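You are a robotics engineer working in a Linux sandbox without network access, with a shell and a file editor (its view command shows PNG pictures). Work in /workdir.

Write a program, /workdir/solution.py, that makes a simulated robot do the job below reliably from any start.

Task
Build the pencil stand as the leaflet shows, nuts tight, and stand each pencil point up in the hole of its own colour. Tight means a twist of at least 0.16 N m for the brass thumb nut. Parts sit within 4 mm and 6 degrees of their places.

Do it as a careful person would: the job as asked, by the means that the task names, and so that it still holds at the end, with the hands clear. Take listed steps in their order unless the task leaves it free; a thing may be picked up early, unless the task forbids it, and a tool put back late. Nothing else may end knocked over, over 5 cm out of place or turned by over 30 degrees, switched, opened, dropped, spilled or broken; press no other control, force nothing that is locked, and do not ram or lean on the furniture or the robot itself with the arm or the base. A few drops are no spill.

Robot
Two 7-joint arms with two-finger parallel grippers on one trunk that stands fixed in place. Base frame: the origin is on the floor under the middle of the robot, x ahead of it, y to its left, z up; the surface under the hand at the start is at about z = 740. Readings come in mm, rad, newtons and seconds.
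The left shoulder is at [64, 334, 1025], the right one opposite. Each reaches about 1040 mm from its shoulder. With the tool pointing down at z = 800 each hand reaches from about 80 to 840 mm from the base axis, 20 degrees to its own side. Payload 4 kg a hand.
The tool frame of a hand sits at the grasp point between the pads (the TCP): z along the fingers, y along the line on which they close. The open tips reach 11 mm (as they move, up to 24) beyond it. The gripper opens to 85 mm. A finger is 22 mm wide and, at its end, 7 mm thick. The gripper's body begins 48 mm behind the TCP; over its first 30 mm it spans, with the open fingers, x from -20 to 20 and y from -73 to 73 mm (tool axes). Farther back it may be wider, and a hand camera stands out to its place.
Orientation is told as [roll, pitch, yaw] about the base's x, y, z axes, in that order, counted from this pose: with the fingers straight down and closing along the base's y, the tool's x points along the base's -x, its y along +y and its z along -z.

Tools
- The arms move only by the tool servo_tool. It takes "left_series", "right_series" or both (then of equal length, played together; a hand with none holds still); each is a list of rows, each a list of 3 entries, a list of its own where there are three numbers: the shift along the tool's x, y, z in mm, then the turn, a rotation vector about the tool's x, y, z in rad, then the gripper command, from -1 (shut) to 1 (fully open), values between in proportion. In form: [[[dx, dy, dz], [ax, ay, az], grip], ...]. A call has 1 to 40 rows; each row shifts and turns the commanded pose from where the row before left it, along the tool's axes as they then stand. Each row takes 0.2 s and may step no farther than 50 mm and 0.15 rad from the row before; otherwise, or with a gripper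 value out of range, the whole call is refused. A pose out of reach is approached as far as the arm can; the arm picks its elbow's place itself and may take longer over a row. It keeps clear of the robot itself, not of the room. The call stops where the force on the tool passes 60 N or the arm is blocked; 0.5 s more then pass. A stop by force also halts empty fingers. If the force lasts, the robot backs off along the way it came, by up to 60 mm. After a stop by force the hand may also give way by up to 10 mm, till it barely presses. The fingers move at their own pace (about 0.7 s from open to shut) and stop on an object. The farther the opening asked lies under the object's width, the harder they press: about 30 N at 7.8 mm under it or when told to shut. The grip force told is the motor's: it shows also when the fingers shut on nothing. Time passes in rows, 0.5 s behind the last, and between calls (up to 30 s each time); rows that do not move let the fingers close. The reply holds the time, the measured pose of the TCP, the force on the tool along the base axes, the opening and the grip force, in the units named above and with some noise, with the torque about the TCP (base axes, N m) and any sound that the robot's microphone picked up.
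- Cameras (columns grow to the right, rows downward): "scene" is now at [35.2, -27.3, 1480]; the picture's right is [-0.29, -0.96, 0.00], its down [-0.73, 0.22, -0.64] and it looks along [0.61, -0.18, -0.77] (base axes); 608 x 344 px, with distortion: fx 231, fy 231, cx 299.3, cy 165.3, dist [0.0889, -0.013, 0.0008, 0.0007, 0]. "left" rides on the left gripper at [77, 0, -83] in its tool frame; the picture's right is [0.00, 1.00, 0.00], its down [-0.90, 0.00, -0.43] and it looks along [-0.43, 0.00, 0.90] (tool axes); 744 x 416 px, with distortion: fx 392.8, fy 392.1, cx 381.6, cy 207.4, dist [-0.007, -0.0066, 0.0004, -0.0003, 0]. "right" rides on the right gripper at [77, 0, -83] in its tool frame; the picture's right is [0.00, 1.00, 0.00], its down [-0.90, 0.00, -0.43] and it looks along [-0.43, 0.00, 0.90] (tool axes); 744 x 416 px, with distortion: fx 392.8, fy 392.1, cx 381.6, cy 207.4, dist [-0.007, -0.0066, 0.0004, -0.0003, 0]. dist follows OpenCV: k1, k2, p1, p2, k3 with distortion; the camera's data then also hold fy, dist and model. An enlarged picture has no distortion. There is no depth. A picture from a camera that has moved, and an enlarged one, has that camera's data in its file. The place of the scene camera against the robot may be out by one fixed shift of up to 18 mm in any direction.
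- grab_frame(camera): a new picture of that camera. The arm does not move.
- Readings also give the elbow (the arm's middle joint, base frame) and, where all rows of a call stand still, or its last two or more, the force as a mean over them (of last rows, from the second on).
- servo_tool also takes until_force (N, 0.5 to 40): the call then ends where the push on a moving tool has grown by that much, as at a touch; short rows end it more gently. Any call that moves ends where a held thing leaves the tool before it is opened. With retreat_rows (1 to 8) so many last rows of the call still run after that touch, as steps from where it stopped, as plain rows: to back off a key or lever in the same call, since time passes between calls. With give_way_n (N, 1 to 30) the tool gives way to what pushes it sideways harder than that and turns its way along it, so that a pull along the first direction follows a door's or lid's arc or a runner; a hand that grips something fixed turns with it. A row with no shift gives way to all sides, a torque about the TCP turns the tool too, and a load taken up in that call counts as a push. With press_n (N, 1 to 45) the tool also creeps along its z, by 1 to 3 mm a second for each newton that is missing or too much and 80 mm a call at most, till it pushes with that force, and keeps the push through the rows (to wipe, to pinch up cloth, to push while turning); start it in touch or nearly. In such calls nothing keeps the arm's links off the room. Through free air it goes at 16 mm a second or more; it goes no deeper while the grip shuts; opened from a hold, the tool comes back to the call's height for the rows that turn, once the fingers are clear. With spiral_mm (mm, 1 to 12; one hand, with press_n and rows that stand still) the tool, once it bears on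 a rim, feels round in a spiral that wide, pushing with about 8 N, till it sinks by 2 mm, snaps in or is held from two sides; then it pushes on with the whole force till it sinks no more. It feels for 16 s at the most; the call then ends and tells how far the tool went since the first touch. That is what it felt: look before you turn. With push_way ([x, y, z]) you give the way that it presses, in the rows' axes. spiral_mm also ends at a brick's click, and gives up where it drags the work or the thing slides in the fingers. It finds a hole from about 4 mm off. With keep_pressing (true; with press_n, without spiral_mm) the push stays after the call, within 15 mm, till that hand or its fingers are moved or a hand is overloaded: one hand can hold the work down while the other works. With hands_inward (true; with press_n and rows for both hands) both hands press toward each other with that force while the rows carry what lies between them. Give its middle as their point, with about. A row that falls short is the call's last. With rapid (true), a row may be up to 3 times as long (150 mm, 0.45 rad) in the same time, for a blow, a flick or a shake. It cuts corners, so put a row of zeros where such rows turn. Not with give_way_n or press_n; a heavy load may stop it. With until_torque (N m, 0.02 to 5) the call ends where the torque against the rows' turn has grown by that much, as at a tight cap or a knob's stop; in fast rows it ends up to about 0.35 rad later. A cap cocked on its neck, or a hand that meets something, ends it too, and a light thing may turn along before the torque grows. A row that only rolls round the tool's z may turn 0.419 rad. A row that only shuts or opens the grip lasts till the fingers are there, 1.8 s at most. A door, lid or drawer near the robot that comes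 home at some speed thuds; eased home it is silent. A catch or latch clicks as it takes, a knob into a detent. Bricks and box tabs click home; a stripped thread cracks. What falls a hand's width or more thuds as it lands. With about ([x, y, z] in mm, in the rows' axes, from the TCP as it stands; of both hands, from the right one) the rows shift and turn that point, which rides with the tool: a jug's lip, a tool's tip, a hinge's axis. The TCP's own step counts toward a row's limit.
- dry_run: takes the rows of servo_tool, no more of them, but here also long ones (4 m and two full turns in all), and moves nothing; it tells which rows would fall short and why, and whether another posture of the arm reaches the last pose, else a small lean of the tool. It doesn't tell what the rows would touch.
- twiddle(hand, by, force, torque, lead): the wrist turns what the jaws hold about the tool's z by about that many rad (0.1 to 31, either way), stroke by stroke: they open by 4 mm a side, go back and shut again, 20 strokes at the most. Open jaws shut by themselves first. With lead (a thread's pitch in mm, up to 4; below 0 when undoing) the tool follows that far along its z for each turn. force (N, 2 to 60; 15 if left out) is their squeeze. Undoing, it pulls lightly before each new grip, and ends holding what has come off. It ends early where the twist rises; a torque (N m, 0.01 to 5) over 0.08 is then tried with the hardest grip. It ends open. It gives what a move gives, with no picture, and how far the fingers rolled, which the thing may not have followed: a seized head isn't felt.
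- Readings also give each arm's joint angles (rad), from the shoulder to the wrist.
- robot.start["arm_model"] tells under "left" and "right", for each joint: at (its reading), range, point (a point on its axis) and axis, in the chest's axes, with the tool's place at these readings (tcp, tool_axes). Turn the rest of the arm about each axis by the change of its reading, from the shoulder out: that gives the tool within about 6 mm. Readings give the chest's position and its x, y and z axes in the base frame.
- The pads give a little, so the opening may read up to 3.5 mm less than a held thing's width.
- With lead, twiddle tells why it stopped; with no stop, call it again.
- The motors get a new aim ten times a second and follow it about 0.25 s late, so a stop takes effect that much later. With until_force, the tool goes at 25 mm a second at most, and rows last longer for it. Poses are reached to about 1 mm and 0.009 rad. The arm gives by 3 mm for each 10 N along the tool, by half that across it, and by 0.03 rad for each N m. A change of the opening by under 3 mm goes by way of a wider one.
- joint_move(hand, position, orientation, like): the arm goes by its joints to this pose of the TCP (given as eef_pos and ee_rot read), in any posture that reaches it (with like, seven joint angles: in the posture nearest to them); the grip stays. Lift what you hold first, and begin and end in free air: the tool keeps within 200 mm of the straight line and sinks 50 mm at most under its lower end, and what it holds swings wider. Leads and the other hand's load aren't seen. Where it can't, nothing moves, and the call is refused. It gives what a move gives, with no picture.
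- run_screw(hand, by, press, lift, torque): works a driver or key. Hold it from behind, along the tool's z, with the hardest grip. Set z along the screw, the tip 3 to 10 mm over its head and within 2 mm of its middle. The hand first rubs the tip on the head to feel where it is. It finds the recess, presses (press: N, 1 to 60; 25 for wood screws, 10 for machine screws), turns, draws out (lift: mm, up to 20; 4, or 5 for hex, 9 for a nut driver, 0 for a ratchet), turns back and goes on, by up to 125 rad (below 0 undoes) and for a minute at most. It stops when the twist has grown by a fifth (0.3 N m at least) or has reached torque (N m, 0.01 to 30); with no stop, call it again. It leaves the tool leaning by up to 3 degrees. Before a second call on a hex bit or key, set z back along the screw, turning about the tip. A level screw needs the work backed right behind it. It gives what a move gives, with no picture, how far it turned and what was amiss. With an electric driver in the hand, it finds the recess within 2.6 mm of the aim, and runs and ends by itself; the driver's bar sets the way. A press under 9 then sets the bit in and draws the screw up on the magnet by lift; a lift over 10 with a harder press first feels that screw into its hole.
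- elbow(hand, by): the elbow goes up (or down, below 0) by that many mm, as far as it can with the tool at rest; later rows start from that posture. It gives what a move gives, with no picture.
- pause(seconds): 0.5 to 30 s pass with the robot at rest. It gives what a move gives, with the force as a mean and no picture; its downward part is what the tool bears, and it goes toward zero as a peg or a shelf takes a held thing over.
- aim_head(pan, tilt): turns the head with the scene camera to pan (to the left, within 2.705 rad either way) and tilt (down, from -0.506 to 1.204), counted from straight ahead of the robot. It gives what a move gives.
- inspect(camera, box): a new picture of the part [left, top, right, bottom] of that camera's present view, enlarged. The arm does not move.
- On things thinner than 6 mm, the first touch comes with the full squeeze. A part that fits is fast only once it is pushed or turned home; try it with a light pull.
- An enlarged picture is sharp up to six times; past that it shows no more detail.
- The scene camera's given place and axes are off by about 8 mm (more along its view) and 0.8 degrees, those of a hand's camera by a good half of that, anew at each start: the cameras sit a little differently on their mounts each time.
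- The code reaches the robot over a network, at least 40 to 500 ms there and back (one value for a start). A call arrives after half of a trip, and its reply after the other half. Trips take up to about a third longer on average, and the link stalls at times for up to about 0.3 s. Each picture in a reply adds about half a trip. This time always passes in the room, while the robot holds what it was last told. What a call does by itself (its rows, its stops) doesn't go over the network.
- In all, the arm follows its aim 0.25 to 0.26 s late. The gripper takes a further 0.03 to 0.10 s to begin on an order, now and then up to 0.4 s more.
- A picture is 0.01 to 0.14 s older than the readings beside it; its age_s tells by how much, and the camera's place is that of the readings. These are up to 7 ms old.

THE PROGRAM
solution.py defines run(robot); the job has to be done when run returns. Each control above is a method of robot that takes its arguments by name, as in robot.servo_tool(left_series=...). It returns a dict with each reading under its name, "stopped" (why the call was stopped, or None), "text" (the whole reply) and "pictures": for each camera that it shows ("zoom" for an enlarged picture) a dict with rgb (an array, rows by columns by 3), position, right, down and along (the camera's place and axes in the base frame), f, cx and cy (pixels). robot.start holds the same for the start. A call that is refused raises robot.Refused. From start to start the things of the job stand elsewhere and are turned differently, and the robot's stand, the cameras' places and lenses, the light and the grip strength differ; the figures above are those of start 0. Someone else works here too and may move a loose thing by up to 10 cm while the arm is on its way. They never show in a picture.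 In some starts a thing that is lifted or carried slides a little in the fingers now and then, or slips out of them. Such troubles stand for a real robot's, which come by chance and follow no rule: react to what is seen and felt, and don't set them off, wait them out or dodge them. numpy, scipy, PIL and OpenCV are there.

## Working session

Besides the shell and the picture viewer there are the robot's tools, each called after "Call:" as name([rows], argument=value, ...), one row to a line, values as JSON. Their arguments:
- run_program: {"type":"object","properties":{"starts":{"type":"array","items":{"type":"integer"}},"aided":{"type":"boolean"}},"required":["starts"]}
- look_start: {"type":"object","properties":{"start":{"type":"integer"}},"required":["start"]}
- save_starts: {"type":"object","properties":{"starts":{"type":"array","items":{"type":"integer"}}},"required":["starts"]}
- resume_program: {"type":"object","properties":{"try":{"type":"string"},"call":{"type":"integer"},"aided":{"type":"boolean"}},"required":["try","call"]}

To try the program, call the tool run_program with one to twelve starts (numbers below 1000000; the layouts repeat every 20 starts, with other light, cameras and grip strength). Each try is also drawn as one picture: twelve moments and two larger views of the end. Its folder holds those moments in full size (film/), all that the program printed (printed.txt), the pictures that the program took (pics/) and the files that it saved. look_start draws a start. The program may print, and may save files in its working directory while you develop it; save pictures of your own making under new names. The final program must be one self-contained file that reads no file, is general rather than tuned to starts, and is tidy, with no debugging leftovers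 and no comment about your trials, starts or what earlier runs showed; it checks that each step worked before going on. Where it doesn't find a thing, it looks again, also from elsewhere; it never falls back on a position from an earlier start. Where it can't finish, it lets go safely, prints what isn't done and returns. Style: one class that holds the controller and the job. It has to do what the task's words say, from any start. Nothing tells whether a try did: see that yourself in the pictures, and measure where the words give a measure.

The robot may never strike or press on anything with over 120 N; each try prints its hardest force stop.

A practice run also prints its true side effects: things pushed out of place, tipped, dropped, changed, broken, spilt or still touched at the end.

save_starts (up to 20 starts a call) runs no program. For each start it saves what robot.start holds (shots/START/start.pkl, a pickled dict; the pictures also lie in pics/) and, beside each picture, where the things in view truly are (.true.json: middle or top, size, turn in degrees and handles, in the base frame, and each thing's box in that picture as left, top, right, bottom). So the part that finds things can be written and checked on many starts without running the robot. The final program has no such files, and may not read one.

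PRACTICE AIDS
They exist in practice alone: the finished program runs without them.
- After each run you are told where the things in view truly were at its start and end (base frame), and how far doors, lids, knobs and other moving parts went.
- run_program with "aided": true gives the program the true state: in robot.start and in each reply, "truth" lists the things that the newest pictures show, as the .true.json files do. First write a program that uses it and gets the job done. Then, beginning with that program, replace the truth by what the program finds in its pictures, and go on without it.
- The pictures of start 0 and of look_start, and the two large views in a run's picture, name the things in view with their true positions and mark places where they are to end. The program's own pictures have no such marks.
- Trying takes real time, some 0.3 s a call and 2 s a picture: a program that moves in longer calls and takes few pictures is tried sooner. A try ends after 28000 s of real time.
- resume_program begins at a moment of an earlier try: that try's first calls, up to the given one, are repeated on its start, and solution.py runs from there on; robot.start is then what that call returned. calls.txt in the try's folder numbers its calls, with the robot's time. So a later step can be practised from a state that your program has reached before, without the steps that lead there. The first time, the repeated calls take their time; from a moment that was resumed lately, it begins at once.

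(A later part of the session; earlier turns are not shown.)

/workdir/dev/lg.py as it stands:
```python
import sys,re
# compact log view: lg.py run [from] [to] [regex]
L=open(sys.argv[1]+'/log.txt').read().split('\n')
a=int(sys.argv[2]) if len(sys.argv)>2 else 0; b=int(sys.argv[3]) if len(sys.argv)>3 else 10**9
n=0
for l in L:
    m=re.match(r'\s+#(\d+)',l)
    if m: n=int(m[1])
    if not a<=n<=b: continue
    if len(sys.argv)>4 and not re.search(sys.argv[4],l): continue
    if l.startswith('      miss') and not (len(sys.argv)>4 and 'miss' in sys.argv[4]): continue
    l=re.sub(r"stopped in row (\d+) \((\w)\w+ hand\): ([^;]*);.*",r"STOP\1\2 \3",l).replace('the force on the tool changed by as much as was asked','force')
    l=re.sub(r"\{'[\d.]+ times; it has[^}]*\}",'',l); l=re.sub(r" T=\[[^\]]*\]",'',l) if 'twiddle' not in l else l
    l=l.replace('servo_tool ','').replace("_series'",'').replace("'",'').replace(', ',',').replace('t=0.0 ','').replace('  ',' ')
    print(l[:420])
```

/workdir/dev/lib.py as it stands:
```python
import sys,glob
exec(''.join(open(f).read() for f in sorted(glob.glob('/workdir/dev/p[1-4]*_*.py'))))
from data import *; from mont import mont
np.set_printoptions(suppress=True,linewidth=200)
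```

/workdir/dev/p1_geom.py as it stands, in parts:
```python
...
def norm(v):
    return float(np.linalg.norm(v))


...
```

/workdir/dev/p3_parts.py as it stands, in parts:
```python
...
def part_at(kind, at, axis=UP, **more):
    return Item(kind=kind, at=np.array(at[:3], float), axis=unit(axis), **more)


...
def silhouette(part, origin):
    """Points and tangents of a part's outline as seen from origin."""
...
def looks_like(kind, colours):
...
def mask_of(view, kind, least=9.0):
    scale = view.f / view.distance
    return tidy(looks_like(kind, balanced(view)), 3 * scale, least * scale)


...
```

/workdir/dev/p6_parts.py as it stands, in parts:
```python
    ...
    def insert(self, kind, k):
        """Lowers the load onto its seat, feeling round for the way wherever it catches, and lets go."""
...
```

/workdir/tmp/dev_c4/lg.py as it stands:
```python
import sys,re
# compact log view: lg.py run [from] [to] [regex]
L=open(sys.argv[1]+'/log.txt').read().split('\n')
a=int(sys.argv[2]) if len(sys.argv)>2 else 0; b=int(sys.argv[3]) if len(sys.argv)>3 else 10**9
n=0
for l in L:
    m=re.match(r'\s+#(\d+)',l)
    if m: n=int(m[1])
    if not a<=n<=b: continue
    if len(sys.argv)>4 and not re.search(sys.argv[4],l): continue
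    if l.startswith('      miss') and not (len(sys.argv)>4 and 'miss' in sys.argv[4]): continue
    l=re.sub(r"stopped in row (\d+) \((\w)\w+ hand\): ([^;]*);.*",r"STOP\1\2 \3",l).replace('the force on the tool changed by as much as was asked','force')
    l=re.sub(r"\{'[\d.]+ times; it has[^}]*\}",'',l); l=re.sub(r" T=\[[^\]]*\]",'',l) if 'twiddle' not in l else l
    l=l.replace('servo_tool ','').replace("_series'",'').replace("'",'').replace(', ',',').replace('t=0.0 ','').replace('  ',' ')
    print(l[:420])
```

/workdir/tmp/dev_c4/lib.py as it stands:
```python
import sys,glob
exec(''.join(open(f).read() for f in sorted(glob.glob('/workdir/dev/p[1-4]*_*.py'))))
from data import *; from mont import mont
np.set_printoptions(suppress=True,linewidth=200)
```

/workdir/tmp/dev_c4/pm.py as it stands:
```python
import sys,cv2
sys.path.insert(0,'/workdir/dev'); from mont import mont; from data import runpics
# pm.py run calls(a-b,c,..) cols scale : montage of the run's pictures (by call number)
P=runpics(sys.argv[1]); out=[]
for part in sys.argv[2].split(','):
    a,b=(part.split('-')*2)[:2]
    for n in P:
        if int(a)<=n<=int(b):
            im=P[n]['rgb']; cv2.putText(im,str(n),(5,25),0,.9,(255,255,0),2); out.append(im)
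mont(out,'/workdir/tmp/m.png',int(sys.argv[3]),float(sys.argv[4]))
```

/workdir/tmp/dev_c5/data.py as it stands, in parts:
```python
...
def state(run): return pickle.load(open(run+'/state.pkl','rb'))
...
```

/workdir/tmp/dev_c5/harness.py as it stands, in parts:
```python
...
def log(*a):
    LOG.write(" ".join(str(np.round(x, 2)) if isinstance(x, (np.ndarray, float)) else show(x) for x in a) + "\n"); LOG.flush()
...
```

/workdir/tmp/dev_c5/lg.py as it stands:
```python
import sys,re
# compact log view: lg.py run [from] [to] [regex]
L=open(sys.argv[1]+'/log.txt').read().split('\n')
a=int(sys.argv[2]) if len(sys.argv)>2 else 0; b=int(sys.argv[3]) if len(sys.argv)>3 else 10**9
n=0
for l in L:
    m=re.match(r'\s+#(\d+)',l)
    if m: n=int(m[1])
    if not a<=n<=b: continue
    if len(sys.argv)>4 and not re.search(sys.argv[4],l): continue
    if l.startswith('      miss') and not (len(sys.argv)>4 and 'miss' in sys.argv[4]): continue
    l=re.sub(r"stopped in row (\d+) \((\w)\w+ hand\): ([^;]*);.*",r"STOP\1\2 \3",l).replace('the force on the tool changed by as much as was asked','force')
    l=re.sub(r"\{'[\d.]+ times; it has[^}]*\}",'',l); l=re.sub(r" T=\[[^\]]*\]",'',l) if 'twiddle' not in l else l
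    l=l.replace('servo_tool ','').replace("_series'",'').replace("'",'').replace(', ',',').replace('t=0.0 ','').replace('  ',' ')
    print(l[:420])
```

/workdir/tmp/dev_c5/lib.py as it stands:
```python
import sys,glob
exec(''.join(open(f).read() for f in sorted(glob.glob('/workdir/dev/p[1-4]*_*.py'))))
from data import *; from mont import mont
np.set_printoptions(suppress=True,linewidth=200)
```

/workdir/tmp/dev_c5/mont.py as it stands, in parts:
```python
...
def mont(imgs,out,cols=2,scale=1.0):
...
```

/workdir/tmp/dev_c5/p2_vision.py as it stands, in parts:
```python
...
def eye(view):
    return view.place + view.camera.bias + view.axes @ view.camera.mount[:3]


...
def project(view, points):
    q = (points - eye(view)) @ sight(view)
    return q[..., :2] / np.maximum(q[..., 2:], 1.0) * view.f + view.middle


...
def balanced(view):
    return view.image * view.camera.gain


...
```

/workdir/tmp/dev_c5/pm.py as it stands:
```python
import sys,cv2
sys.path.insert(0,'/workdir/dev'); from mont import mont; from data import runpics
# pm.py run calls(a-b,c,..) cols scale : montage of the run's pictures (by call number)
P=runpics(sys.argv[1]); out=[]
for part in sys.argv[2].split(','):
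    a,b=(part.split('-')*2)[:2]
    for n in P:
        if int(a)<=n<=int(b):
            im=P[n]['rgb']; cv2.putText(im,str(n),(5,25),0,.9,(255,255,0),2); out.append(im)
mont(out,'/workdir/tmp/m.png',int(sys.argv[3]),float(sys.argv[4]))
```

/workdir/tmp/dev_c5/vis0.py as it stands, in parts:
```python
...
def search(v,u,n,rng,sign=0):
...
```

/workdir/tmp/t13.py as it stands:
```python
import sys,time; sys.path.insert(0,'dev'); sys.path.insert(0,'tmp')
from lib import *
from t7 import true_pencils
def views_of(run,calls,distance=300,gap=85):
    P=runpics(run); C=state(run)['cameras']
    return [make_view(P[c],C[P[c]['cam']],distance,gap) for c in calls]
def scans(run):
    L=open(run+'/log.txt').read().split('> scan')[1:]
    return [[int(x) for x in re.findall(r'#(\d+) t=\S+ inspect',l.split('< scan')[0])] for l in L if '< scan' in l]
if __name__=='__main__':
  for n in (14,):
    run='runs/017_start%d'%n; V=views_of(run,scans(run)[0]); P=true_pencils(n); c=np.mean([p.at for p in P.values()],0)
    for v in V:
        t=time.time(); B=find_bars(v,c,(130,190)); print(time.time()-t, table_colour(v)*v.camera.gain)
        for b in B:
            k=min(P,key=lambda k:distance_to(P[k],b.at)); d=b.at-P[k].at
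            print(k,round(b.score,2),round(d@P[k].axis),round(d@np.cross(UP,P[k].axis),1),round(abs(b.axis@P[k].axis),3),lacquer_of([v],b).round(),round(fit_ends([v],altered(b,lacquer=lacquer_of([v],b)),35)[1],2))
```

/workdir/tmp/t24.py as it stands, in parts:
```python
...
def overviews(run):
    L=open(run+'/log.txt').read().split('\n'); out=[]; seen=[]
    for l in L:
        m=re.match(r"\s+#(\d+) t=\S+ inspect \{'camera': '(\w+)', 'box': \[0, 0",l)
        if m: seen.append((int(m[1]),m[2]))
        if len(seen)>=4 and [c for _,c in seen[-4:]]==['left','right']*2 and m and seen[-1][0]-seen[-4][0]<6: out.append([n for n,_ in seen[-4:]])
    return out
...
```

```bash
cd /workdir; for n in 42 49 53 46 45 55 51; do echo == $n; python3 dev/lg.py runs/020_start$n 0 999 '^(! attempt|< find_parts \[<nut|> examine \[<nut|EXAMINED <nut|SEEN <nut|TWIDDLE [3-9].*zzz)|inspect' | awk '/inspect/{split($1,a,"#"); n=a[2]; next} {print n, $0}' | sed -E 's/< find_parts/FP/; s/<nut //g; s/-0\. /0 /g; s/\[0 0 1\.\]/UP/' | grep -v -E "pencil|> examine" | cut -c1-175 | head -26; done
```

```text
== 42
21 FP [[785.4 112.6 748.9] [ 0.038 -0.008 0.999] 0.74>,[659.5 -56.3 754.5] [-0.099 -0.182 0.978] 0.46>]
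96 FP [[658.5 -58.8 758.4] [-0.006 -0.017 1.  ] 0.94>]
96 EXAMINED [658.4 -58.7 758.4] UP 0> 0.97 749.44 [1.00,1.00]
98 SEEN [658.9 -59.2 757.5] UP 0.46> 0.92 [ 0.41 -0.44 0 ]
98 ! attempt the nut slipped out of the right hand
121 FP [[784.3 113. 749.1] [-0.114 0   0.994] 0.88>,[656.9 -56.6 757.7] [0.006 0.017 1.  ] 0.75>]
126 FP [[656.6 -56.8 758.3] [0.024 0.024 0.999] 0.89>]
126 EXAMINED [656.6 -56.7 758.3] [0 0. 1.] 0> 0.91 749.25 [1.00,1.00]
128 SEEN [656.5 -57.3 757.5] [0 0. 1.] 0.75> 0.91 [-0.1 -0.55 0. ]
148 FP [[784.5 112.1 750. ] [-0.011 -0.025 1.  ] 0.88>]
148 EXAMINED [784.5 112. 750. ] UP 0> 0.92 741.04 [1.00,1.00]
148 ! attempt the nut cannot be gripped where it is
165 FP [[784.4 113.3 748.9] [-0.08 -0.042 0.996] 0.78>,[ 604.8 -206.1 850. ] [-0.943 -0.139 0.302] 0.19>]
170 EXAMINED [ 604.3 -207.5 850.6] [-0.906 -0.146 0.398] 0.19> 0.43 838.07 [0.74,0.41]
172 SEEN [ 605.6 -207.7 850.6] [-0.906 -0.146 0.398] 0.19> 0.39 [ 1.26 -0.19 0. ]
172 ! attempt the fingers did not close on the nut
195 FP [[785.2 112.9 748.7] [-0.016 0.002 1.  ] 0.67>,[ 464.3 -271.8 735.8] [0.147 0.154 0.977] 0.27>,[ 605.9 -203.9 848.3] [-0.1  -0.285 0.953] 0.21>]
200 FP [[ 465.6 -277.5 749.9] [-0.019 -0.01  1.  ] 0.84>]
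200 EXAMINED [ 465.6 -277.5 749.9] UP 0> 0.89 740.92 [0.99,1.00]
202 SEEN [ 465.5 -278.2 749.5] [0 0. 1.] 0.27> 0.85 [-0.04 -0.66 0 ]
222 FP [[784.4 111.9 750.1] [-0.023 -0.001 1.  ] 0.83>]
222 EXAMINED [784.4 111.9 750.1] [0 0. 1.] 0> 0.87 741.09 [1.00,1.00]
222 ! attempt the nut cannot be gripped where it is
239 FP [[785.3 113.1 747.8] [-0.119 -0.055 0.991] 0.8>,[ 603.7 -206.7 850. ] [-0.195 -0.242 0.951] 0.18>,[ 547.1 -193.9 849.6] [ 0.014 -0.286 0.958] 0.16>]
244 FP [[784.4 112. 750. ] [-0.016 -0.016 1.  ] 0.87>]
244 EXAMINED [784.4 112. 750. ] UP 0> 0.9 741.04 [1.00,1.00]
== 49
21 FP [[ 424.3 -207.  750.1] [ 0.031 -0.023 0.999] 0.66>,[455.7 -4.3 750.3] [ 0.083 -0.03  0.996] 0.55>,[731.8 -40.5 749.9] [ 0.006 -0.009 1.  ] 0.5>,[ 466.3 -131.  859.9] [-0
97 FP [[ 423.5 -205.4 750. ] [0.004 0.009 1.  ] 0.84>]
97 EXAMINED [ 423.5 -205.4 750. ] [0. 0. 1.] 0> 0.87 741.0 [1.00,1.00]
99 SEEN [ 423.6 -206.2 749.7] [0. 0. 1.] 0.66> 0.9 [ 0.16 -0.76 0 ]
127 FP [[731.7 -40.1 750. ] [-0.025 -0.021 0.999] 0.9>]
127 EXAMINED [731.7 -40.1 750. ] UP 0> 0.95 741.0 [1.00,1.00]
129 SEEN [731.9 -40.4 749.7] UP 0.5> 0.94 [ 0.15 -0.28 0. ]
129 ! attempt the nut slipped out of the right hand
153 FP [[595.  31.5 754.1] [-0.067 0.014 0.998] 0.89>,[455.4 -3.8 749.8] [0.058 0.018 0.998] 0.48>,[ 803.9 -305.3 795.2] [ 0.722 -0.682 0.115] 0.31>]
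158 FP [[595.1 31.8 754.4] [0.008 0.006 1.  ] 0.88>]
158 EXAMINED [595.1 31.9 754.4] [0. 0. 1.] 0> 0.9 745.4 [1.00,1.00]
160 SEEN [595.3 31.3 754.4] [0. 0. 1.] 0.89> 0.83 [ 0.22 -0.54 0 ]
160 ! attempt a finger touched something beside the nut
181 FP [[595.6 31.3 754.2] [0.076 0.066 0.995] 0.62>,[456.1 -4. 750.3] [0.067 0.02 0.998] 0.61>,[ 799.6 -309.1 759.8] [0.095 0.522 0.848] 0.0>]
186 FP [[595.3 32. 754.1] [-0.014 0.025 1.  ] 0.84>]
186 EXAMINED [595.2 31.9 754.1] [0 0. 1.] 0> 0.86 745.07 [1.00,1.00]
188 SEEN [595.7 32. 754.1] [0 0. 1.] 0.62> 0.93 [0.52 0.02 0. ]
202 ! attempt the nut did not get tight
237 FP [[455.7 -4.2 750.1] [0.059 0.018 0.998] 0.64>]
242 FP [[455.7 -3.4 749.7] [ 0.014 -0.024 1.  ] 0.87>]
242 EXAMINED [455.7 -3.4 749.8] [ 0. 0 1.] 0> 0.9 740.78 [1.00,1.00]
244 SEEN [455.6 -3. 749.7] [ 0. 0 1.] 0.64> 0.07 [-0.1  0.38 0 ]
244 ! attempt the nut has moved
261 FP [[403.4 -62.6 750.3] [-0.017 -0.11  0.994] 0.54>,[ 599.6 -221.7 839.4] [-0.149 -0.16  0.976] 0.47>,[ 796.5 -304.8 798. ] [-0.029 0.317 0.948] 0.28>,[ 604.4 -190.8 786.4
266 FP [[ 601. -221.7 839.2] [ 0.108 -0.137 0.985] 0.45>]
266 EXAMINED [ 601. -221.7 839.4] [ 0.101 -0.123 0.987] 0.45> 0.64 828.59 [0.76,0.74]
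== 53
21 FP [[ 483.6 -248.6 744.2] [0.013 0.158 0.987] 0.42>,[ 648.6 -182.  750.5] [-0.078 -0.063 0.995] 0.41>,[465.4 -43.6 749.6] [-0.031 -0.193 0.981] 0.34>]
71 ! attempt the spacer did not go home
105 FP [[ 647.6 -180.8 751.8] [-0.035 -0.208 0.977] 0.35>,[465.1 -44.6 748.7] [-0.045 -0.053 0.998] 0.26>]
153 FP [[ 646.1 -182.3 755.8] [-0.506 0.794 0.336] 0.38>]
153 EXAMINED [ 647.4 -181.8 751.3] [-0.099 -0.414 0.905] 0.35> 0.54 741.93 [0.93,0.82]
155 SEEN [ 648. -182.1 751.3] [-0.099 -0.414 0.905] 0.35> 0.66 [ 0.53 -0.29 0. ]
167 FP [[412.  61.7 749.3] [0.006 0.023 1.  ] 0.85>]
167 EXAMINED [411.9 61.7 749.2] [0 0. 1.] 0> 0.93 740.24 [0.97,1.00]
169 SEEN [411.1 59.9 747.7] [0 0. 1.] 0> 0.87 [-0.79 -1.81 0. ]
197 FP [[465.1 -45.4 750.3] [-0.001 -0.01  1.  ] 0.85>]
197 EXAMINED [465. -45.4 750.3] UP 0> 0.91 741.34 [0.99,1.00]
199 SEEN [463.6 -46.5 747.7] [0 0. 1.] 0.26> 0.91 [-1.39 -1.09 0. ]
217 ! attempt no nut is to be seen
234 ! attempt no nut is to be seen
252 FP [[ 681.6 -298.4 844.4] [-0.547 0.766 0.336] 0.49>,[ 629.2 -335.9 840.3] [0.741 0.671 0.015] 0.41>,[ 635.4 -355.2 806.6] [-0.95  0.284 0.128] 0.18>]
257 FP [[ 683.9 -302.1 843. ] [-0.034 -0.025 0.999] 0.37>]
257 EXAMINED [ 684.2 -302.1 843.9] [0 0. 1.] 0> 0.55 834.91 [0.72,0.71]
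259 SEEN [ 683.2 -302.9 843.9] [0. 0. 1.] 0.49> 0.62 [-0.96 -0.86 0 ]
259 ! attempt the fingers did not close on the nut
281 FP [[ 682.9 -300.1 842.9] [-0.069 0.08  0.994] 0.36>,[ 483.7 -246.2 748.4] [0.015 0.519 0.855] 0.28>]
286 FP [[ 683.5 -302.3 843.6] [-0.062 0.042 0.997] 0.38>]
286 EXAMINED [ 683.9 -302.4 844.7] [0. 0. 1.] 0> 0.54 835.68 [0.72,0.71]
288 SEEN [ 683.3 -302.8 844.7] [0. 0. 1.] 0.36> 0.55 [-0.54 -0.32 0 ]
288 ! attempt the fingers did not close on the nut
310 ! attempt no nut is to be seen
328 FP [[ 682.1 -298.8 843.7] [-0.605 0.679 0.416] 0.56>,[ 628.9 -336.3 842. ] [0.424 0.269 0.865] 0.34>,[ 634.6 -355.8 809.3] [-0.955 0.27  0.121] 0.13>]
== 46
21 FP [[761.4 125. 750.4] [-0.006 -0.109 0.994] 0.71>,[604.1 -41.7 759. ] [ 0.064 -0.105 0.992] 0.63>,[ 493.9 -182.6 749.8] [0.031 0.004 1.  ] 0.49>]
100 FP [[ 495. -182.6 750.5] [-0.007 0.007 1.  ] 0.82>]
100 EXAMINED [ 495. -182.6 750.5] [0 0. 1.] 0> 0.85 741.51 [1.00,0.97]
102 SEEN [ 493.3 -183.7 748.9] [0 0. 1.] 0.49> 0.85 [-1.66 -1.11 0. ]
143 FP [[604.7 -41.5 758.9] [-0.009 -0.012 1.  ] 0.87>]
143 EXAMINED [604.6 -41.5 759. ] UP 0> 0.9 750.02 [1.00,1.00]
145 SEEN [604.2 -43.1 756.9] UP 0.63> 0.85 [-0.45 -1.6  0. ]
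166 FP [[761.3 126.3 750.8] [-0.014 -0.017 1.  ] 0.85>]
166 EXAMINED [761.3 126.3 750.9] UP 0> 0.87 741.86 [1.00,1.00]
168 SEEN [761.2 126.1 748.9] [0 0. 1.] 0.71> 0.74 [-0.09 -0.27 0 ]
168 ! attempt the fingers did not close on the nut
191 FP [[839.6 104.5 747.6] [-0.41  0.046 0.911] 0.87>,[ 625.1 -175.1 844.6] [-0.729 -0.67  0.141] 0.36>,[ 638.6 -234.3 844.4] [-0.123 0.175 0.977] 0.31>,[ 653.1 -219.3 796.9]
196 FP [[839.6 106.2 750.2] [-0.003 -0.017 1.  ] 0.84>]
196 EXAMINED [839.5 106.2 750.3] UP 0> 0.85 741.27 [1.00,1.00]
198 SEEN [838.8 105.9 748.9] UP 0.87> 0.85 [-0.66 -0.29 0. ]
210 EXAMINED [411.4 60.9 750.6] [0. 0. 1.] 0> 0.79 741.56 [0.30,1.00]
212 SEEN [411.2 58.5 748.9] [0 0. 1.] 0> 0.9 [-0.2 -2.36 0. ]
== 45
21 FP [[677.1 -51.9 757. ] [0.002 0.021 1.  ] 0.52>,[736.9 -82.2 751. ] [ 0.03 -0.095 0.995] 0.47>,[557.4 -8.2 758.2] [0.029 0.023 0.999] 0.3>]
60 ! attempt the spacer is not where it was
77 FP [[738.4 -81.3 750.1] [ 0.069 -0.082 0.994] 0.52>,[678.9 -52. 754.3] [0.017 0.197 0.98 ] 0.43>,[558.7 -7.9 752.7] [-0.072 0.191 0.979] 0.27>,[ 795.8 -299.8 796.1] [-0.327
104 ! attempt the ring slipped out of the right hand
128 FP [[738.2 -81.6 750.8] [ 0.07 -0.059 0.996] 0.48>,[679.4 -49.7 757.6] [-0.031 -0.106 0.994] 0.24>,[557.9 -8.3 750.5] [ 0.189 -0.204 0.961] 0.23>,[ 794.9 -300.5 797.6] [-0
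171 FP [[678.2 -50.4 758.3] [ 0.028 -0.025 0.999] 0.82>]
171 EXAMINED [678.3 -50.4 758.6] [ 0.049 -0.075 0.996] 0.24> 0.85 748.59 [1.00,0.99]
173 SEEN [678.9 -49.5 759. ] [ 0.049 -0.075 0.996] 0.24> 0.83 [ 0.68 0.86 0 ]
194 FP [[738.9 -81.3 750.2] [-0.049 -0.27  0.962] 0.66>]
194 EXAMINED [738.8 -81.3 750.1] [-0.046 -0.26  0.964] 0.66> 0.69 738.22 [1.00,1.00]
196 SEEN [737.3 -79.8 752.9] [-0.046 -0.26  0.964] 0.48> 0.92 [-1.58 1.48 0. ]
209 ! attempt the nut is not where it was
226 FP [[407.4 58.2 758.6] [ 0.171 -0.014 0.985] 0.28>,[558.6 -7.8 752.6] [-0.113 0.198 0.974] 0.25>,[ 642.3 -215.3 849.1] [-0.262 -0.211 0.942] 0.2>,[ 794.8 -300.9 798.7] [-0
231 FP [[557.8 -8.2 757.8] [ 0.032 -0.06  0.998] 0.84>]
231 EXAMINED [557.8 -8.3 757.9] [ 0.051 -0.071 0.996] 0.84> 0.86 747.96 [0.97,1.00]
233 SEEN [558.  -7.3 759. ] [ 0.051 -0.071 0.996] 0.25> 0.95 [0.24 0.98 0. ]
256 ! attempt the nut is not where it was
273 FP [[ 582.7 -211.4 852.5] [-0.78  0.625 0.04 ] 0.22>,[407.3 58.2 747.5] [-0.186 -0.085 0.979] 0.22>,[ 794.8 -299.8 797.4] [-0.312 -0.087 0.946] 0.19>,[ 642.3 -215.1 849.5]
278 ! attempt the nut is not where it was
295 FP [[407.9 58.8 747.4] [0.016 0.019 1.  ] 0.39>,[ 642.6 -213.5 850.1] [-0.218 -0.14  0.966] 0.2>,[ 797.7 -299.7 797.1] [0.067 0.193 0.979] 0.15>]
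300 EXAMINED [406.7 57.3 747.9] [ 0. 0 1.] 0> 0.54 738.93 [0.32,0.92]
302 SEEN [406.4 56.1 750. ] [ 0. 0 1.] 0.39> 0.89 [-0.28 -1.13 0. ]
324 ! attempt the cup slipped out of the right hand
347 FP [[ 801. -298.2 792.8] [0.882 0.469 0.035] 0.25>,[ 583.7 -211.9 852.4] [ 0.812 -0.583 0.029] 0.23>,[ 640.6 -216.  849.8] [-0.098 -0.09  0.991] 0.19>]
347 ! attempt no cup is to be seen
365 FP [[ 642.7 -214.  849.3] [-0.292 -0.264 0.919] 0.17>,[ 797. -300.4 795.5] [-0.255 -0.065 0.965] 0.17>]
== 55
21 FP [[706.9 169. 748.1] [-0.185 -0.184 0.965] 0.78>,[662.3  8.6 767. ] [ 0.013 -0.137 0.991] 0.47>,[722.2 -7.3 753.9] [ 0.095 -0.429 0.898] 0.43>,[662.  8.5 756.4] [-0.021 0
28 ! attempt a hand was stopped on its way: right hand out of reach,approached as far as the arm can
56 FP [[706.1 168.7 748.6] [-0.015 -0.071 0.997] 0.85>,[661.6  8. 756.1] [0.006 0.028 1.  ] 0.6>,[721.9 -7.1 748.9] [-0.135 0.046 0.99 ] 0.47>,[ 800.3 -293.1 791.7] [0.81 0.54
124 ! attempt the ring slipped out of the right hand
147 FP [[705.7 168.6 752.7] [ 0.453 -0.094 0.887] 0.59>,[721.3 -7.6 758.3] [-0.054 -0.083 0.995] 0.35>,[ 794.3 -293.8 799. ] [-0.808 -0.54  0.236] 0.2>,[662.1 10.2 756.6] [0.1
173 ! attempt the nut is not where it was
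190 FP [[705.9 168.6 748.4] [-0.017 -0.02  1.  ] 0.84>,[662.  7.3 756.8] [0.029 0.05 0.998] 0.54>,[721.9 -7.3 748.5] [-0.137 0.033 0.99 ] 0.48>,[ 796.6 -294.2 795.8] [-0.187 -
195 FP [[721.5 -8. 750.5] [-0.014 0.012 1.  ] 0.85>]
195 EXAMINED [721.5 -7.8 750.7] UP 0> 0.82 741.68 [0.97,1.00]
197 SEEN [721.8 -9.2 749.6] UP 0.48> 0.9 [ 0.31 -1.33 0 ]
211 FP [[ 508.5 -160.1 750.4] [0   0.037 0.999] 0.82>]
211 EXAMINED [ 508.5 -160.  750.3] [0. 0. 1.] 0> 0.85 741.28 [1.00,1.00]
213 SEEN [ 508.9 -161.3 749.6] [0. 0. 1.] 0> 0.92 [ 0.4 -1.23 0. ]
256 FP [[662.6  5.8 757.8] [ 0.093 -0.051 0.994] 0.77>]
256 EXAMINED [662.5  5.9 758.3] [0 0. 1.] 0> 0.89 749.32 [0.99,0.99]
258 SEEN [663.1  4.7 757.6] [0 0. 1.] 0.54> 0.94 [ 0.52 -1.13 0. ]
280 FP [[705.2 168.2 750.7] [-0.044 0.005 0.999] 0.77>]
280 EXAMINED [705.2 168.2 750.9] UP 0> 0.78 741.88 [0.97,1.00]
282 SEEN [705.7 167.5 749.6] [ 0. 0 1.] 0.84> 0.96 [ 0.45 -0.76 0. ]
295 FP [[ 511. -157.7 750.4] [0.01 0.02 1. ] 0.84>]
295 EXAMINED [ 511. -157.6 750.4] [0. 0. 1.] 0> 0.87 741.36 [0.99,1.00]
297 SEEN [ 511.4 -158.6 749.6] [0. 0. 1.] 0> 0.89 [ 0.39 -0.98 0 ]
315 ! attempt no cup is to be seen
332 FP [[ 657.2 -248.3 846. ] [0.029 0.347 0.937] 0.37>,[ 794.8 -293.1 798.9] [0.8  0.589 0.116] 0.31>,[ 697.6 -211.3 848.9] [ 0.031 -0.998 0.056] 0.2>,[ 639.2 -190.9 854.4] [
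332 ! attempt no cup is to be seen
350 FP [[ 645.5 -183.6 846.6] [-0.153 0.011 0.988] 0.27>,[ 698.8 -202.6 853. ] [-0.025 0.006 1.  ] 0.2>,[ 801.1 -298.1 757.1] [-0.075 -0.069 0.995] 0.0>]
== 51
21 FP [[ 597.5 -111.5 758. ] [ 0.03 -0.149 0.988] 0.68>,[ 647. -126.7 758. ] [-0.061 -0.076 0.995] 0.63>,[605.8 -38.3 755.8] [-0.105 0.075 0.992] 0.52>,[602.9 -6.5 856.8] [-0.
106 FP [[ 597.8 -111.8 758. ] [ 0.  -0.088 0.996] 0.73>]
106 EXAMINED [ 597.9 -111.8 758.1] [ 0.001 -0.11  0.994] 0.68> 0.8 747.84 [0.99,0.99]
108 SEEN [ 597.7 -111.  759.2] [ 0.001 -0.11  0.994] 0.68> 0.94 [-0.16 0.78 0 ]
131 FP [[ 647.6 -127.7 757.9] [ 0.013 -0.108 0.994] 0.73>]
131 EXAMINED [ 647.6 -127.7 757.9] [ 0.006 -0.107 0.994] 0.63> 0.79 747.73 [0.99,0.96]
133 SEEN [ 646.7 -126.6 759.1] [ 0.006 -0.107 0.994] 0.63> 0.93 [-0.91 1.1  0. ]
133 ! attempt the nut slipped out of the right hand
156 FP [[605.4 -38.3 758.1] [ 0.005 -0.121 0.993] 0.68>,[ 641.5 -126.8 757.6] [ 0.038 -0.111 0.993] 0.56>]
161 FP [[ 641.7 -128.5 758.8] [-0.016 -0.031 0.999] 0.87>]
161 EXAMINED [ 641.7 -128.4 758.7] UP 0> 0.93 749.65 [1.00,1.00]
163 SEEN [ 641.9 -127.1 757.9] UP 0.56> 0.85 [ 0.24 1.37 0 ]
183 FP [[605.7 -37.8 757.3] [ 0.011 -0.024 1.  ] 0.88>]
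183 EXAMINED [605.6 -37.8 757.2] [ 0. 0 1.] 0> 0.95 748.23 [1.00,1.00]
185 SEEN [605.4 -37.2 757.9] [ 0. 0 1.] 0.68> 0.89 [-0.26 0.61 0 ]
```

```bash
cd /workdir; cat > tmp/t35.py <<'E'
import sys; sys.path.insert(0,'dev'); sys.path.insert(0,'tmp')
from lib import *
from t13 import views_of
from t24 import overviews
def crop(v,at,r=40,size=150):
    c=project(v,np.array(at,float)); s=r*v.f/norm(eye(v)-at)
    M=np.array([[size/2/s,0,size/2-c[0]*size/2/s],[0,size/2/s,size/2-c[1]*size/2/s]])
    return lambda im: cv2.warpAffine(im,M,(size,size))
if __name__=='__main__':
  ims=[]
  for n,i,at,kind in ((42,0,(465.6,-277.5,750),'nut'),(53,1,(483.6,-248.6,750),'nut'),(53,2,(483.6,-248.6,750),'nut'),(45,3,(407,58,750),'nut'),(41,0,(433,80,782),'cup'),(52,0,(443,115,765),'spacer')):
    run='runs/020_start%d'%n; V=views_of(run,overviews(run)[i],450)
    for v in V:
        f=crop(v,at,40 if kind=='nut' else 70); im=np.clip(balanced(v),0,255).astype(np.uint8)
        ims+=[f(im),f(np.dstack([mask_of(v,kind)*255,v.clear*80,looks_like(kind,balanced(v))*255]).astype(np.uint8))]
  mont(ims,'tmp/m.png',8,1)
E
python3 tmp/t35.py
```

```text
(no output)
```

View /workdir/tmp/m.png

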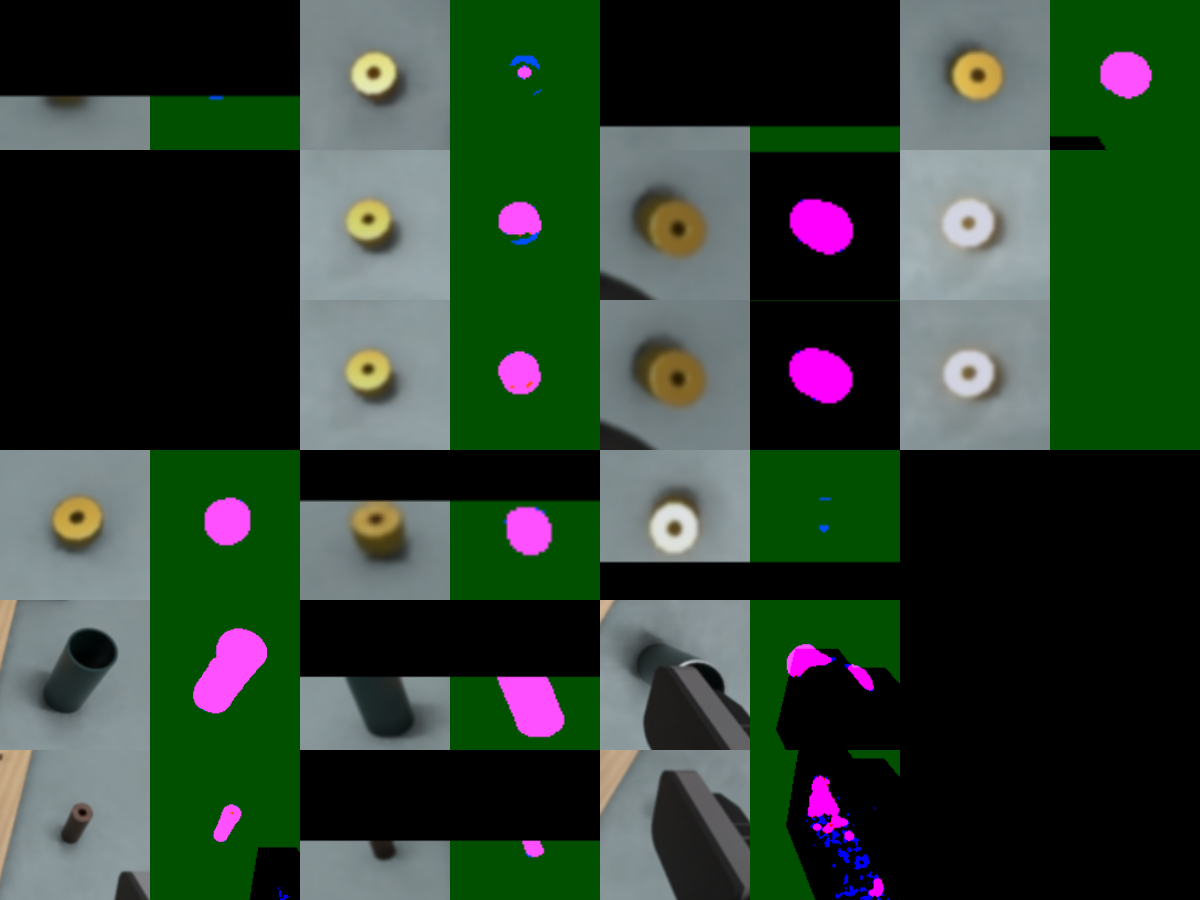

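```bash
cd /workdir; cat > tmp/t36.py <<'E'
import re,glob,numpy as np
for run in sorted(glob.glob('runs/018*')+glob.glob('runs/020*')):
    L=open(run+'/log.txt').read().split('\n'); hist=[]; t0=None
    for l in L:
        m=re.match(r"\s+#(\d+) t=(\S+) servo_tool (\{.*?\}) right p=\[(.*?)\] .*? w=(\S+) ff=(\S+)(.*)",l)
        if m: hist.append((int(m[1]),float(m[2]),m[3],m[4],m[5],m[6],m[7]))
        if l.startswith('! attempt') and 'slipped' in l:
            h=[x for x in hist[-8:]]
            k=max(i for i,x in enumerate(h) if float(x[5])>10 and (i==0 or float(h[i-1][5])<10)) if any(float(x[5])>10 for x in h) else 0
            print(run[5:],l[14:21],' | '.join('%.1fs n=%s [%s] w=%s %s'%(x[1]-h[k][1],re.search(r": (\d+)",x[2])[1],x[3].replace(' ',''),x[4],''.join(re.findall(r'in row \d+',x[6]))) for x in h[k:k+3] if float(x[5])>5 or 'row' in x[6]))
E
python3 tmp/t36.py; python3 dev/lg.py runs/020_start45 322 332 | cut -c1-220
```

```text
018_start0 nut sli 0.0s n=1 [492.7,-164.4,769.8] w=23.8 
018_start28 cup sli 0.0s n=1 [719.4,64.1,836.4] w=40.2 
018_start35 ring sl 0.0s n=1 [615.7,128.1,783.8] w=51.7  | 1.1s n=1 [615.2,126.4,806.9] w=51.7  | 2.2s n=12 [615.2,126.9,809.1] w=0.2 in row 1in row 1
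018_start38 nut sli 0.0s n=9 [711.7,-15.6,795.4] w=0.1 in row 2in row 2
020_start42 nut sli 0.0s n=9 [660.7,-57.5,824.6] w=0.0 in row 2in row 2
020_start45 ring sl 0.0s n=1 [617.8,122.2,782.8] w=50.6  | 0.9s n=1 [617.6,122.2,806.2] w=50.6  | 3.6s n=10 [649.7,-116.6,867.4] w=0.0 in row 10in row 10
020_start45 cup sli 0.0s n=1 [489.4,-201.4,837.8] w=40.2  | 0.8s n=1 [488.5,-201.8,864.0] w=40.2  | 3.1s n=8 [614.9,-191.3,957.3] w=0.0 in row 8in row 8
020_start49 nut sli 0.0s n=1 [729.4,-43.0,768.7] w=23.6  | 0.9s n=1 [728.1,-42.8,792.3] w=23.6  | 3.7s n=12 [454.0,56.2,831.0] w=0.0 in row 10in row 10
020_start51 nut sli 0.0s n=9 [647.1,-127.5,807.3] w=0.1 in row 2in row 2
020_start54 nut sli 0.0s n=8 [507.9,-39.5,812.1] w=0.0 in row 2in row 2
020_start54 nut sli 0.0s n=1 [448.4,18.7,767.9] w=23.5  | 1.0s n=1 [449.5,17.6,792.3] w=23.5  | 3.7s n=9 [538.2,-193.1,870.6] w=0.1 
020_start55 ring sl 0.0s n=1 [556.9,190.0,782.5] w=51.7  | 1.1s n=1 [556.9,189.9,806.5] w=51.7  | 4.9s n=15 [635.7,-23.2,870.8] w=0.2 in row 12in row 12
 #322 inspect {camera: right,box: [168,44,597,284]} 
< find_parts [<cup [ 489.2 -202.8 784.1] [ 0.001 -0.01  1.  ] 0.84>]
EXAMINED <cup [ 489.3 -202.9 784.2] [ 0. -0. 1.] 0> 0.83 741.65 [1.00,1.00]
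> gripping [<cup [ 489.3 -202.9 783.5] [ 0. -0. 1.] 0.46>,[<cup [ 616.9 -191.6 809.5] [0. 0. 1.] 0>]] 
< gripping [[ 489.25 -202.9  837.32],R(z=[-0. 0. -1.],x=[ 0.97 0.26 -0. ]),52.00,<cup [ 489.3 -202.9 783.5] [ 0. -0. 1.] 0.46>]
> pick [<cup [ 489.3 -202.9 783.5] [ 0. -0. 1.] 0.46>,[ 489.25 -202.9  837.32],R(z=[-0. 0. -1.],x=[ 0.97 0.26 -0. ]),52.00,<cup [ 489.3 -202.9 783.5] [ 0. -0. 1.] 0.46>] 
 #323 t=1211.6 {right: 10} right p=[488.7,-202.6,871.7] F=[-0.1,-0.8,-0.3] w=52.2 ff=0.1 j=[0.5,0.5,0.3,1.8,-0.2,0.9,0.2] 
 #324 inspect {camera: right,box: [130,56,633,337]} 
SEEN <cup [ 489.1 -201.3 783.5] [ 0. -0. 1.] 0.46> 0.85 [-0.11 1.62 0. ]
 #325 t=1212.6 {right: 1} right p=[489.0,-202.1,861.9] F=[-0.1,-0.7,0.3] w=52.2 ff=0.0 j=[0.5,0.6,0.3,1.8,-0.2,0.8,0.2] 
 #326 t=1214.2 {until_force: 6,right: 5} right p=[489.6,-201.2,837.8] F=[0.7,0.8,0.2] w=52.2 ff=0.1 j=[0.5,0.6,0.3,1.8,-0.2,0.8,0.2] 
 #327 t=1215.7 {right: 1} right p=[489.4,-201.4,837.8] F=[0.5,-0.1,-0.5] w=40.2 ff=24.5 j=[0.5,0.6,0.3,1.8,-0.2,0.8,0.2] 
 #328 t=1216.5 {right: 1} right p=[488.5,-201.8,864.0] F=[-1.1,-0.3,0.3] w=40.2 ff=25.0 j=[0.5,0.5,0.3,1.8,-0.2,0.8,0.2] 
HELD <cup [-0.1 0. 54.3] [-0.005 0.002 -1.  ] 0.46>
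> insert [cup,0] 
 #329 t=1218.8 {right: 8} right p=[614.9,-191.3,957.3] F=[1.0,0.0,0.4] w=0.0 ff=20.3 j=[0.4,0.7,0.3,1.1,-0.2,1.3,0.2] {stopped: STOP8r the held thing left the tool
 #330 t=1220.0 {right: 1} right p=[614.6,-191.2,956.7] F=[1.4,0.2,0.8] w=48.0 ff=0.0 j=[0.4,0.7,0.3,1.1,-0.2,1.3,0.2] 
! insert the cup slipped out of the right hand
! fit the cup slipped out of the right hand
! attempt the cup slipped out of the right hand
> attempt [cup,0,1] 
> put_down [] 
 #331 t=1220.9 {left: 1} left p=[500.1,550.2,1059.8] F=[0.4,-0.3,0.1] w=85.3 ff=0.1 j=[0.1,0.5,0.9,1.4,-0.4,1.4,1.0] 
 #332 t=1223.9 {right: 12} right p=[498.1,-549.1,1057.1] F=[0.3,0.1,-0.2] w=48.0 ff=0.1 j=[-0.2,0.4,0.4,1.4,-0.2,1.4,0.8] 
> find_stand [] 
```

```bash
cd /workdir; cat > tmp/t37.py <<'E'
import re,glob,sys,numpy as np
for run in sorted(glob.glob('runs/%s*'%sys.argv[1])):
    out=''
    for l in open(run+'/log.txt'):
        m=re.match(r"> (insert|start_thread) \[(\w)",l)
        if m: out+=' | '+(m[2] if m[1]=='insert' else 'N')
        m=re.match(r"(TOUCH|ROLLED) \[(.*?)\]",l)
        if m: out+=('>' if m[1]=='ROLLED' else ' ')+'%.0f'%float(m[2].split()[2])
        if l.startswith('! attempt') and 'slipped' in l: out+=' SLIP'
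    print(run[14:],out[:420])
E
python3 tmp/t37.py 020
```

```text
41  | s -0 | s -0 | s 65 -0 | r -1 | N 9>6 | N 7>6 | N 8>6 | c -0
42  | s -0 | s -3 | s -0 | r 7 -0 | N SLIP | N 6>5 | N 6>5
45  | s -0 | s -0 | s 13 -1 | r SLIP | r -0 | N 9>5 | N 9>6 | N 8>6 | c SLIP
46  | s 66 -1 | s 0 | s 0 | r 17 0 | N 8>5 8>8 8>8 6>5 | N 6>5 | N 8>8 6>5 | c -0
49  | s 66 -0 | s -3 | s -2 | r 6 -0 | N 8>8 5>5 SLIP | N 5>4 4>-4
50  | s 56 -0 | s 66 0 | s 42 0 | r 15 -0 | N 8>8 8>8 8>8 8>5 | N 6>6 | N 6>5 | c -0
51  | s -0 | s 0 | s 3 -0 | r 15 10 4 3 3 3 | N 8>7 | N SLIP | N 6>6 | N 6>5 | c 0
52  | s 55 -0 | s -0 | s -0 | r -0 | N 8>6 | N 6>5 | N 8>5 | c -0
53  | s 66 -0 | s -0 | s 70 4 4 4 3 3 | s -0 | r 4 4 4 3 3 3 | N 8>8 6>5 | N 6>5
54  | s 55 -1 | s 55 -0 | s 0 | r 15 5 -1 | N SLIP | N 3>3 2>-4 3>3 2>-5 | N 14>14 14>14 14>14 14>14 14>14 14>14 14>14 14>14 14>14 | N SLIP | N 14>14 14>14 14>14 14>14 14>14 14>14 14>14 14>14 14>14 | N 14>14 14>14 14>14 14>14 14>14 14>14 14>14 14>14 14>14
55  | s 0 | s 66 65 66 -0 | s -0 | r SLIP | r 17 0 | N 8>8 8>8 8>8 8>5 | N 6>5 | N 6>6 | c 0
57  | s 65 -0 | s -0 | s 55 -1 | r 1 | N 6>6 | N 8>8 6>6 | N 6>5 | c 3
```

```bash
cd /workdir; cat > tmp/t38.py <<'E'
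import sys; sys.path.insert(0,'dev'); sys.path.insert(0,'tmp')
from lib import *
from t13 import views_of
from t35 import crop
def examines(run,kind):
    out=[]; L=open(run+'/log.txt').read().split('> examine ')[1:]
    for l in L:
        m=re.match(r"\[<(\w+) \[(.*?)\] \[(.*?)\]",l)
        c=[int(x) for x in re.findall(r'#(\d+) t=\S+ inspect',l)][:2]
        e=re.search(r"EXAMINED <\w+ \[(.*?)\] \[(.*?)\]",l.split('\n> ')[0])
        if m[1]==kind and len(c)==2: out.append((c,part_at(kind,np.array(m[2].split(),float),np.array(m[3].split(),float)),part_at(kind,np.array(e[1].split(),float),np.array(e[2].split(),float)) if e else None))
    return out
def drawn(v,part,r=24,size=190):
    im=np.clip(balanced(v),0,255).astype(np.uint8); f=crop(v,part.at,r,size); out=f(im)
    c=project(v,part.at); s=r*v.f/norm(eye(v)-part.at)
    for q in project(v,silhouette(part,eye(v))[0])[::2]:
        cv2.circle(out,tuple(np.int32((q-c)*size/2/s+size/2)),1,(255,0,0),-1)
    return out
if __name__=='__main__':
  ims=[]
  for run in sorted(glob.glob('runs/020*')):
    for c,g,e in examines(run,'nut'):
        if e is None or e.axis[2]<0.99 or min(abs(e.at[2]-749.5),abs(e.at[2]-757.7))>2:
            if (e or g).at[2]>800: continue
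            for v in views_of(run,c,240): 
                im=drawn(v,e or g); cv2.putText(im,'%s %d'%(run[-2:],c[0]),(2,14),0,.5,(0,0,255),1); ims.append(im)
  mont(ims,'tmp/m.png',8,1)
E
python3 tmp/t38.py
```

```text
(no output)
```

View /workdir/tmp/m.png

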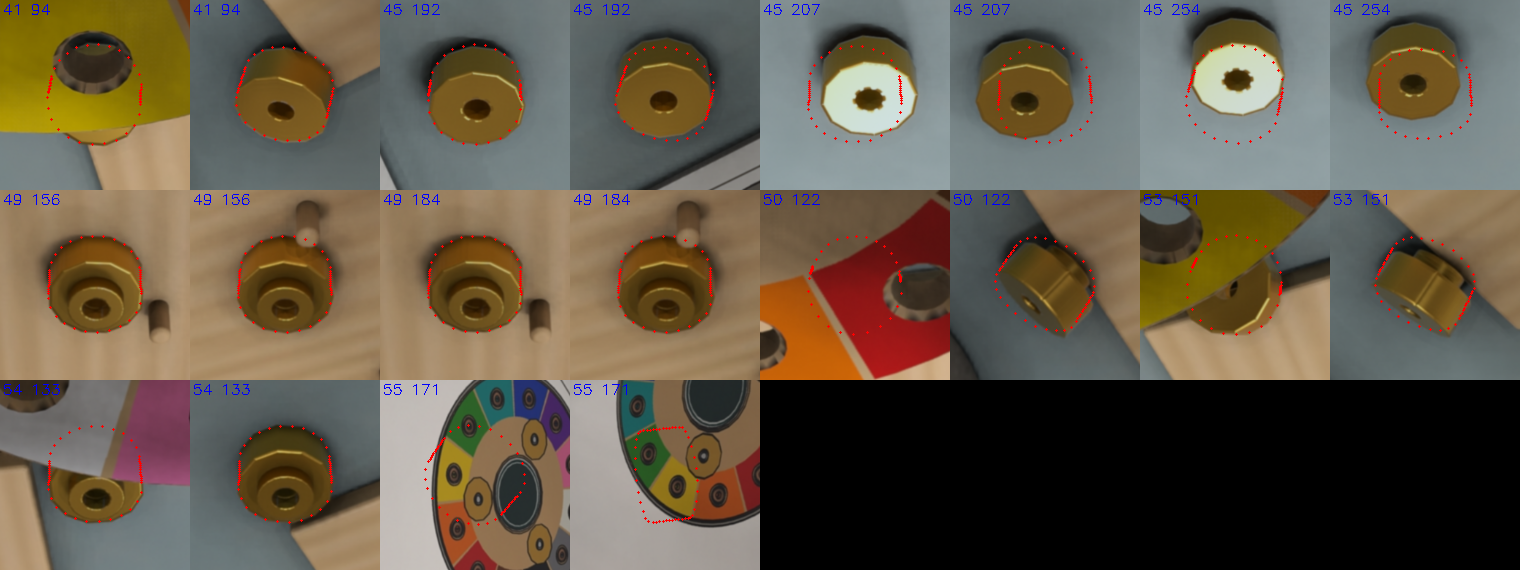

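```bash
cd /workdir; cat > tmp/t39.py <<'E'
import sys; sys.path.insert(0,'dev'); sys.path.insert(0,'tmp')
from lib import *
S=state('runs/020_start42'); n=np.array([784.5,112,750])
for k in ('board','leaflet'):
    p=S[k]; print(k,p.min(0),p.max(0),np.linalg.norm(p-n,axis=1).min())
print(S['leaflet'][S['leaflet'][:,2]<745][:,:2].astype(int).tolist()[::3])
E
python3 tmp/t39.py; for n in 57 46 41; do python3 dev/lg.py runs/020_start$n 0 999 '^(> pick \[<\w+pencil|SEEN <\w+pencil|! pick)|inspect'| awk '/inspect/{split($1,a,"#"); n=a[2]; next} {print n, $0}' | grep -B1 '! pick the pencil' | grep -v -e '^--' -e '! pick'| cut -c1-250 | head -7; done; python3 dev/pm.py runs/020_start42 147-148,17 3 0.6
```

```text
board [500. -74. 748.] [676. 234. 748.] 108.53686009830946
leaflet [ 775. -345.  742.] [ 990.2  -95.  1030. ] 207.10647020313004
[[785, -345], [775, -315], [775, -285], [780, -255], [780, -225], [850, -195], [875, -165], [785, -135], [785, -105]]
270 SEEN <yellowpencil [ 648.9 -577.6 760. ] [-0.992 -0.122 0.  ] 0.54> 1.0 [-3.08 -0.89 -0. ] 0.15000618 [<yellowpencil [ 647.9 -577.7 760. ] [-0.992 -0.122 0.  ] 0.54>,0.44]
284 SEEN <yellowpencil [ 648.6 -577.5 760. ] [-0.993 -0.121 0.  ] 0.56> 1.0 [-3.4 -0.78 0. ] 0.1717387 [<yellowpencil [ 647.6 -577.6 760. ] [-0.993 -0.121 0.  ] 0.56>,0.44]
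297 SEEN <yellowpencil [ 648.6 -577.4 760. ] [-0.993 -0.121 0.  ] 0.42> 1.0 [-3.35 -0.89 0. ] 0.38939595 [<yellowpencil [ 647.6 -577.5 760. ] [-0.993 -0.121 0.  ] 0.42>,0.45]
310 SEEN <yellowpencil [ 648.9 -577.4 760. ] [-0.993 -0.12  0.  ] 0.54> 1.0 [-3.35 -0.76 0. ] 0.1379186 [<yellowpencil [ 647.9 -577.6 760. ] [-0.993 -0.12  0.  ] 0.54>,0.44]
323 SEEN <yellowpencil [ 648.5 -577.6 760. ] [-0.993 -0.121 0.  ] 0.53> 1.0 [-3.39 -1.11 -0. ] 0.16093186 [<yellowpencil [ 647.5 -577.8 760. ] [-0.993 -0.121 0.  ] 0.53>,0.43]
336 SEEN <yellowpencil [ 648.7 -577.7 760. ] [-0.993 -0.121 0.  ] 0.52> 1.0 [-3.21 -1.01 0. ] 0.1322136 [<yellowpencil [ 647.7 -577.8 760. ] [-0.993 -0.121 0.  ] 0.52>,0.44]
334 SEEN <yellowpencil [ 665.7 -604.3 760. ] [-0.997 0.072 0.  ] 0.48> 0.98 [-4.16 0.69 -0. ] 0.06917066 [<yellowpencil [ 664.7 -604.2 760. ] [-0.997 0.072 0.  ] 0.48>,0.40]
348 SEEN <yellowpencil [ 666.1 -604.4 760. ] [-0.997 0.074 0.  ] 0.56> 0.95 [-3.2 0.1 -0. ] 0.13018154 [<yellowpencil [ 666.1 -604.4 760. ] [-0.997 0.074 0.  ] 0.56>,0.43]
361 SEEN <yellowpencil [ 673.6 -605.  757.3] [-0.997 0.072 -0.003] 0.48> 0.79 [ 3.34 -0.44 -0. ] 0.107917085 [<yellowpencil [ 661.7 -604.2 757.2] [-0.997 0.072 -0.003] 0.48>,0.41]
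374 SEEN <yellowpencil [ 665.5 -604.5 760. ] [-0.997 0.072 0.  ] 0.56> 0.97 [-3.71 0.07 -0. ] 0.12651433 [<yellowpencil [ 664.5 -604.4 760. ] [-0.997 0.072 0.  ] 0.56>,0.38]
494 SEEN <bluepencil [ 668.9 -554.9 760. ] [-0.997 0.073 0.  ] 0.67> 1.0 [-3.33 0.26 0. ] 0.06450563 [<bluepencil [ 667.9 -554.8 760. ] [-0.997 0.073 0.  ] 0.67>,0.45]
508 SEEN <bluepencil [ 669.1 -554.9 760. ] [-0.997 0.072 0.  ] 0.7> 0.98 [-3.13 -0.25 0. ] 0.0784103 [<bluepencil [ 668.1 -554.8 760. ] [-0.997 0.072 0.  ] 0.7>,0.43]
454 SEEN <whitepencil [ 609.8 -424.3 760. ] [ 0.999 -0.032 -0.  ] 0.74> 0.2 [2.86 0.52 0. ] 0.33794102 [<whitepencil [ 606.8 -424.2 760. ] [ 0.999 -0.032 -0.  ] 0.74>,0.26]
```

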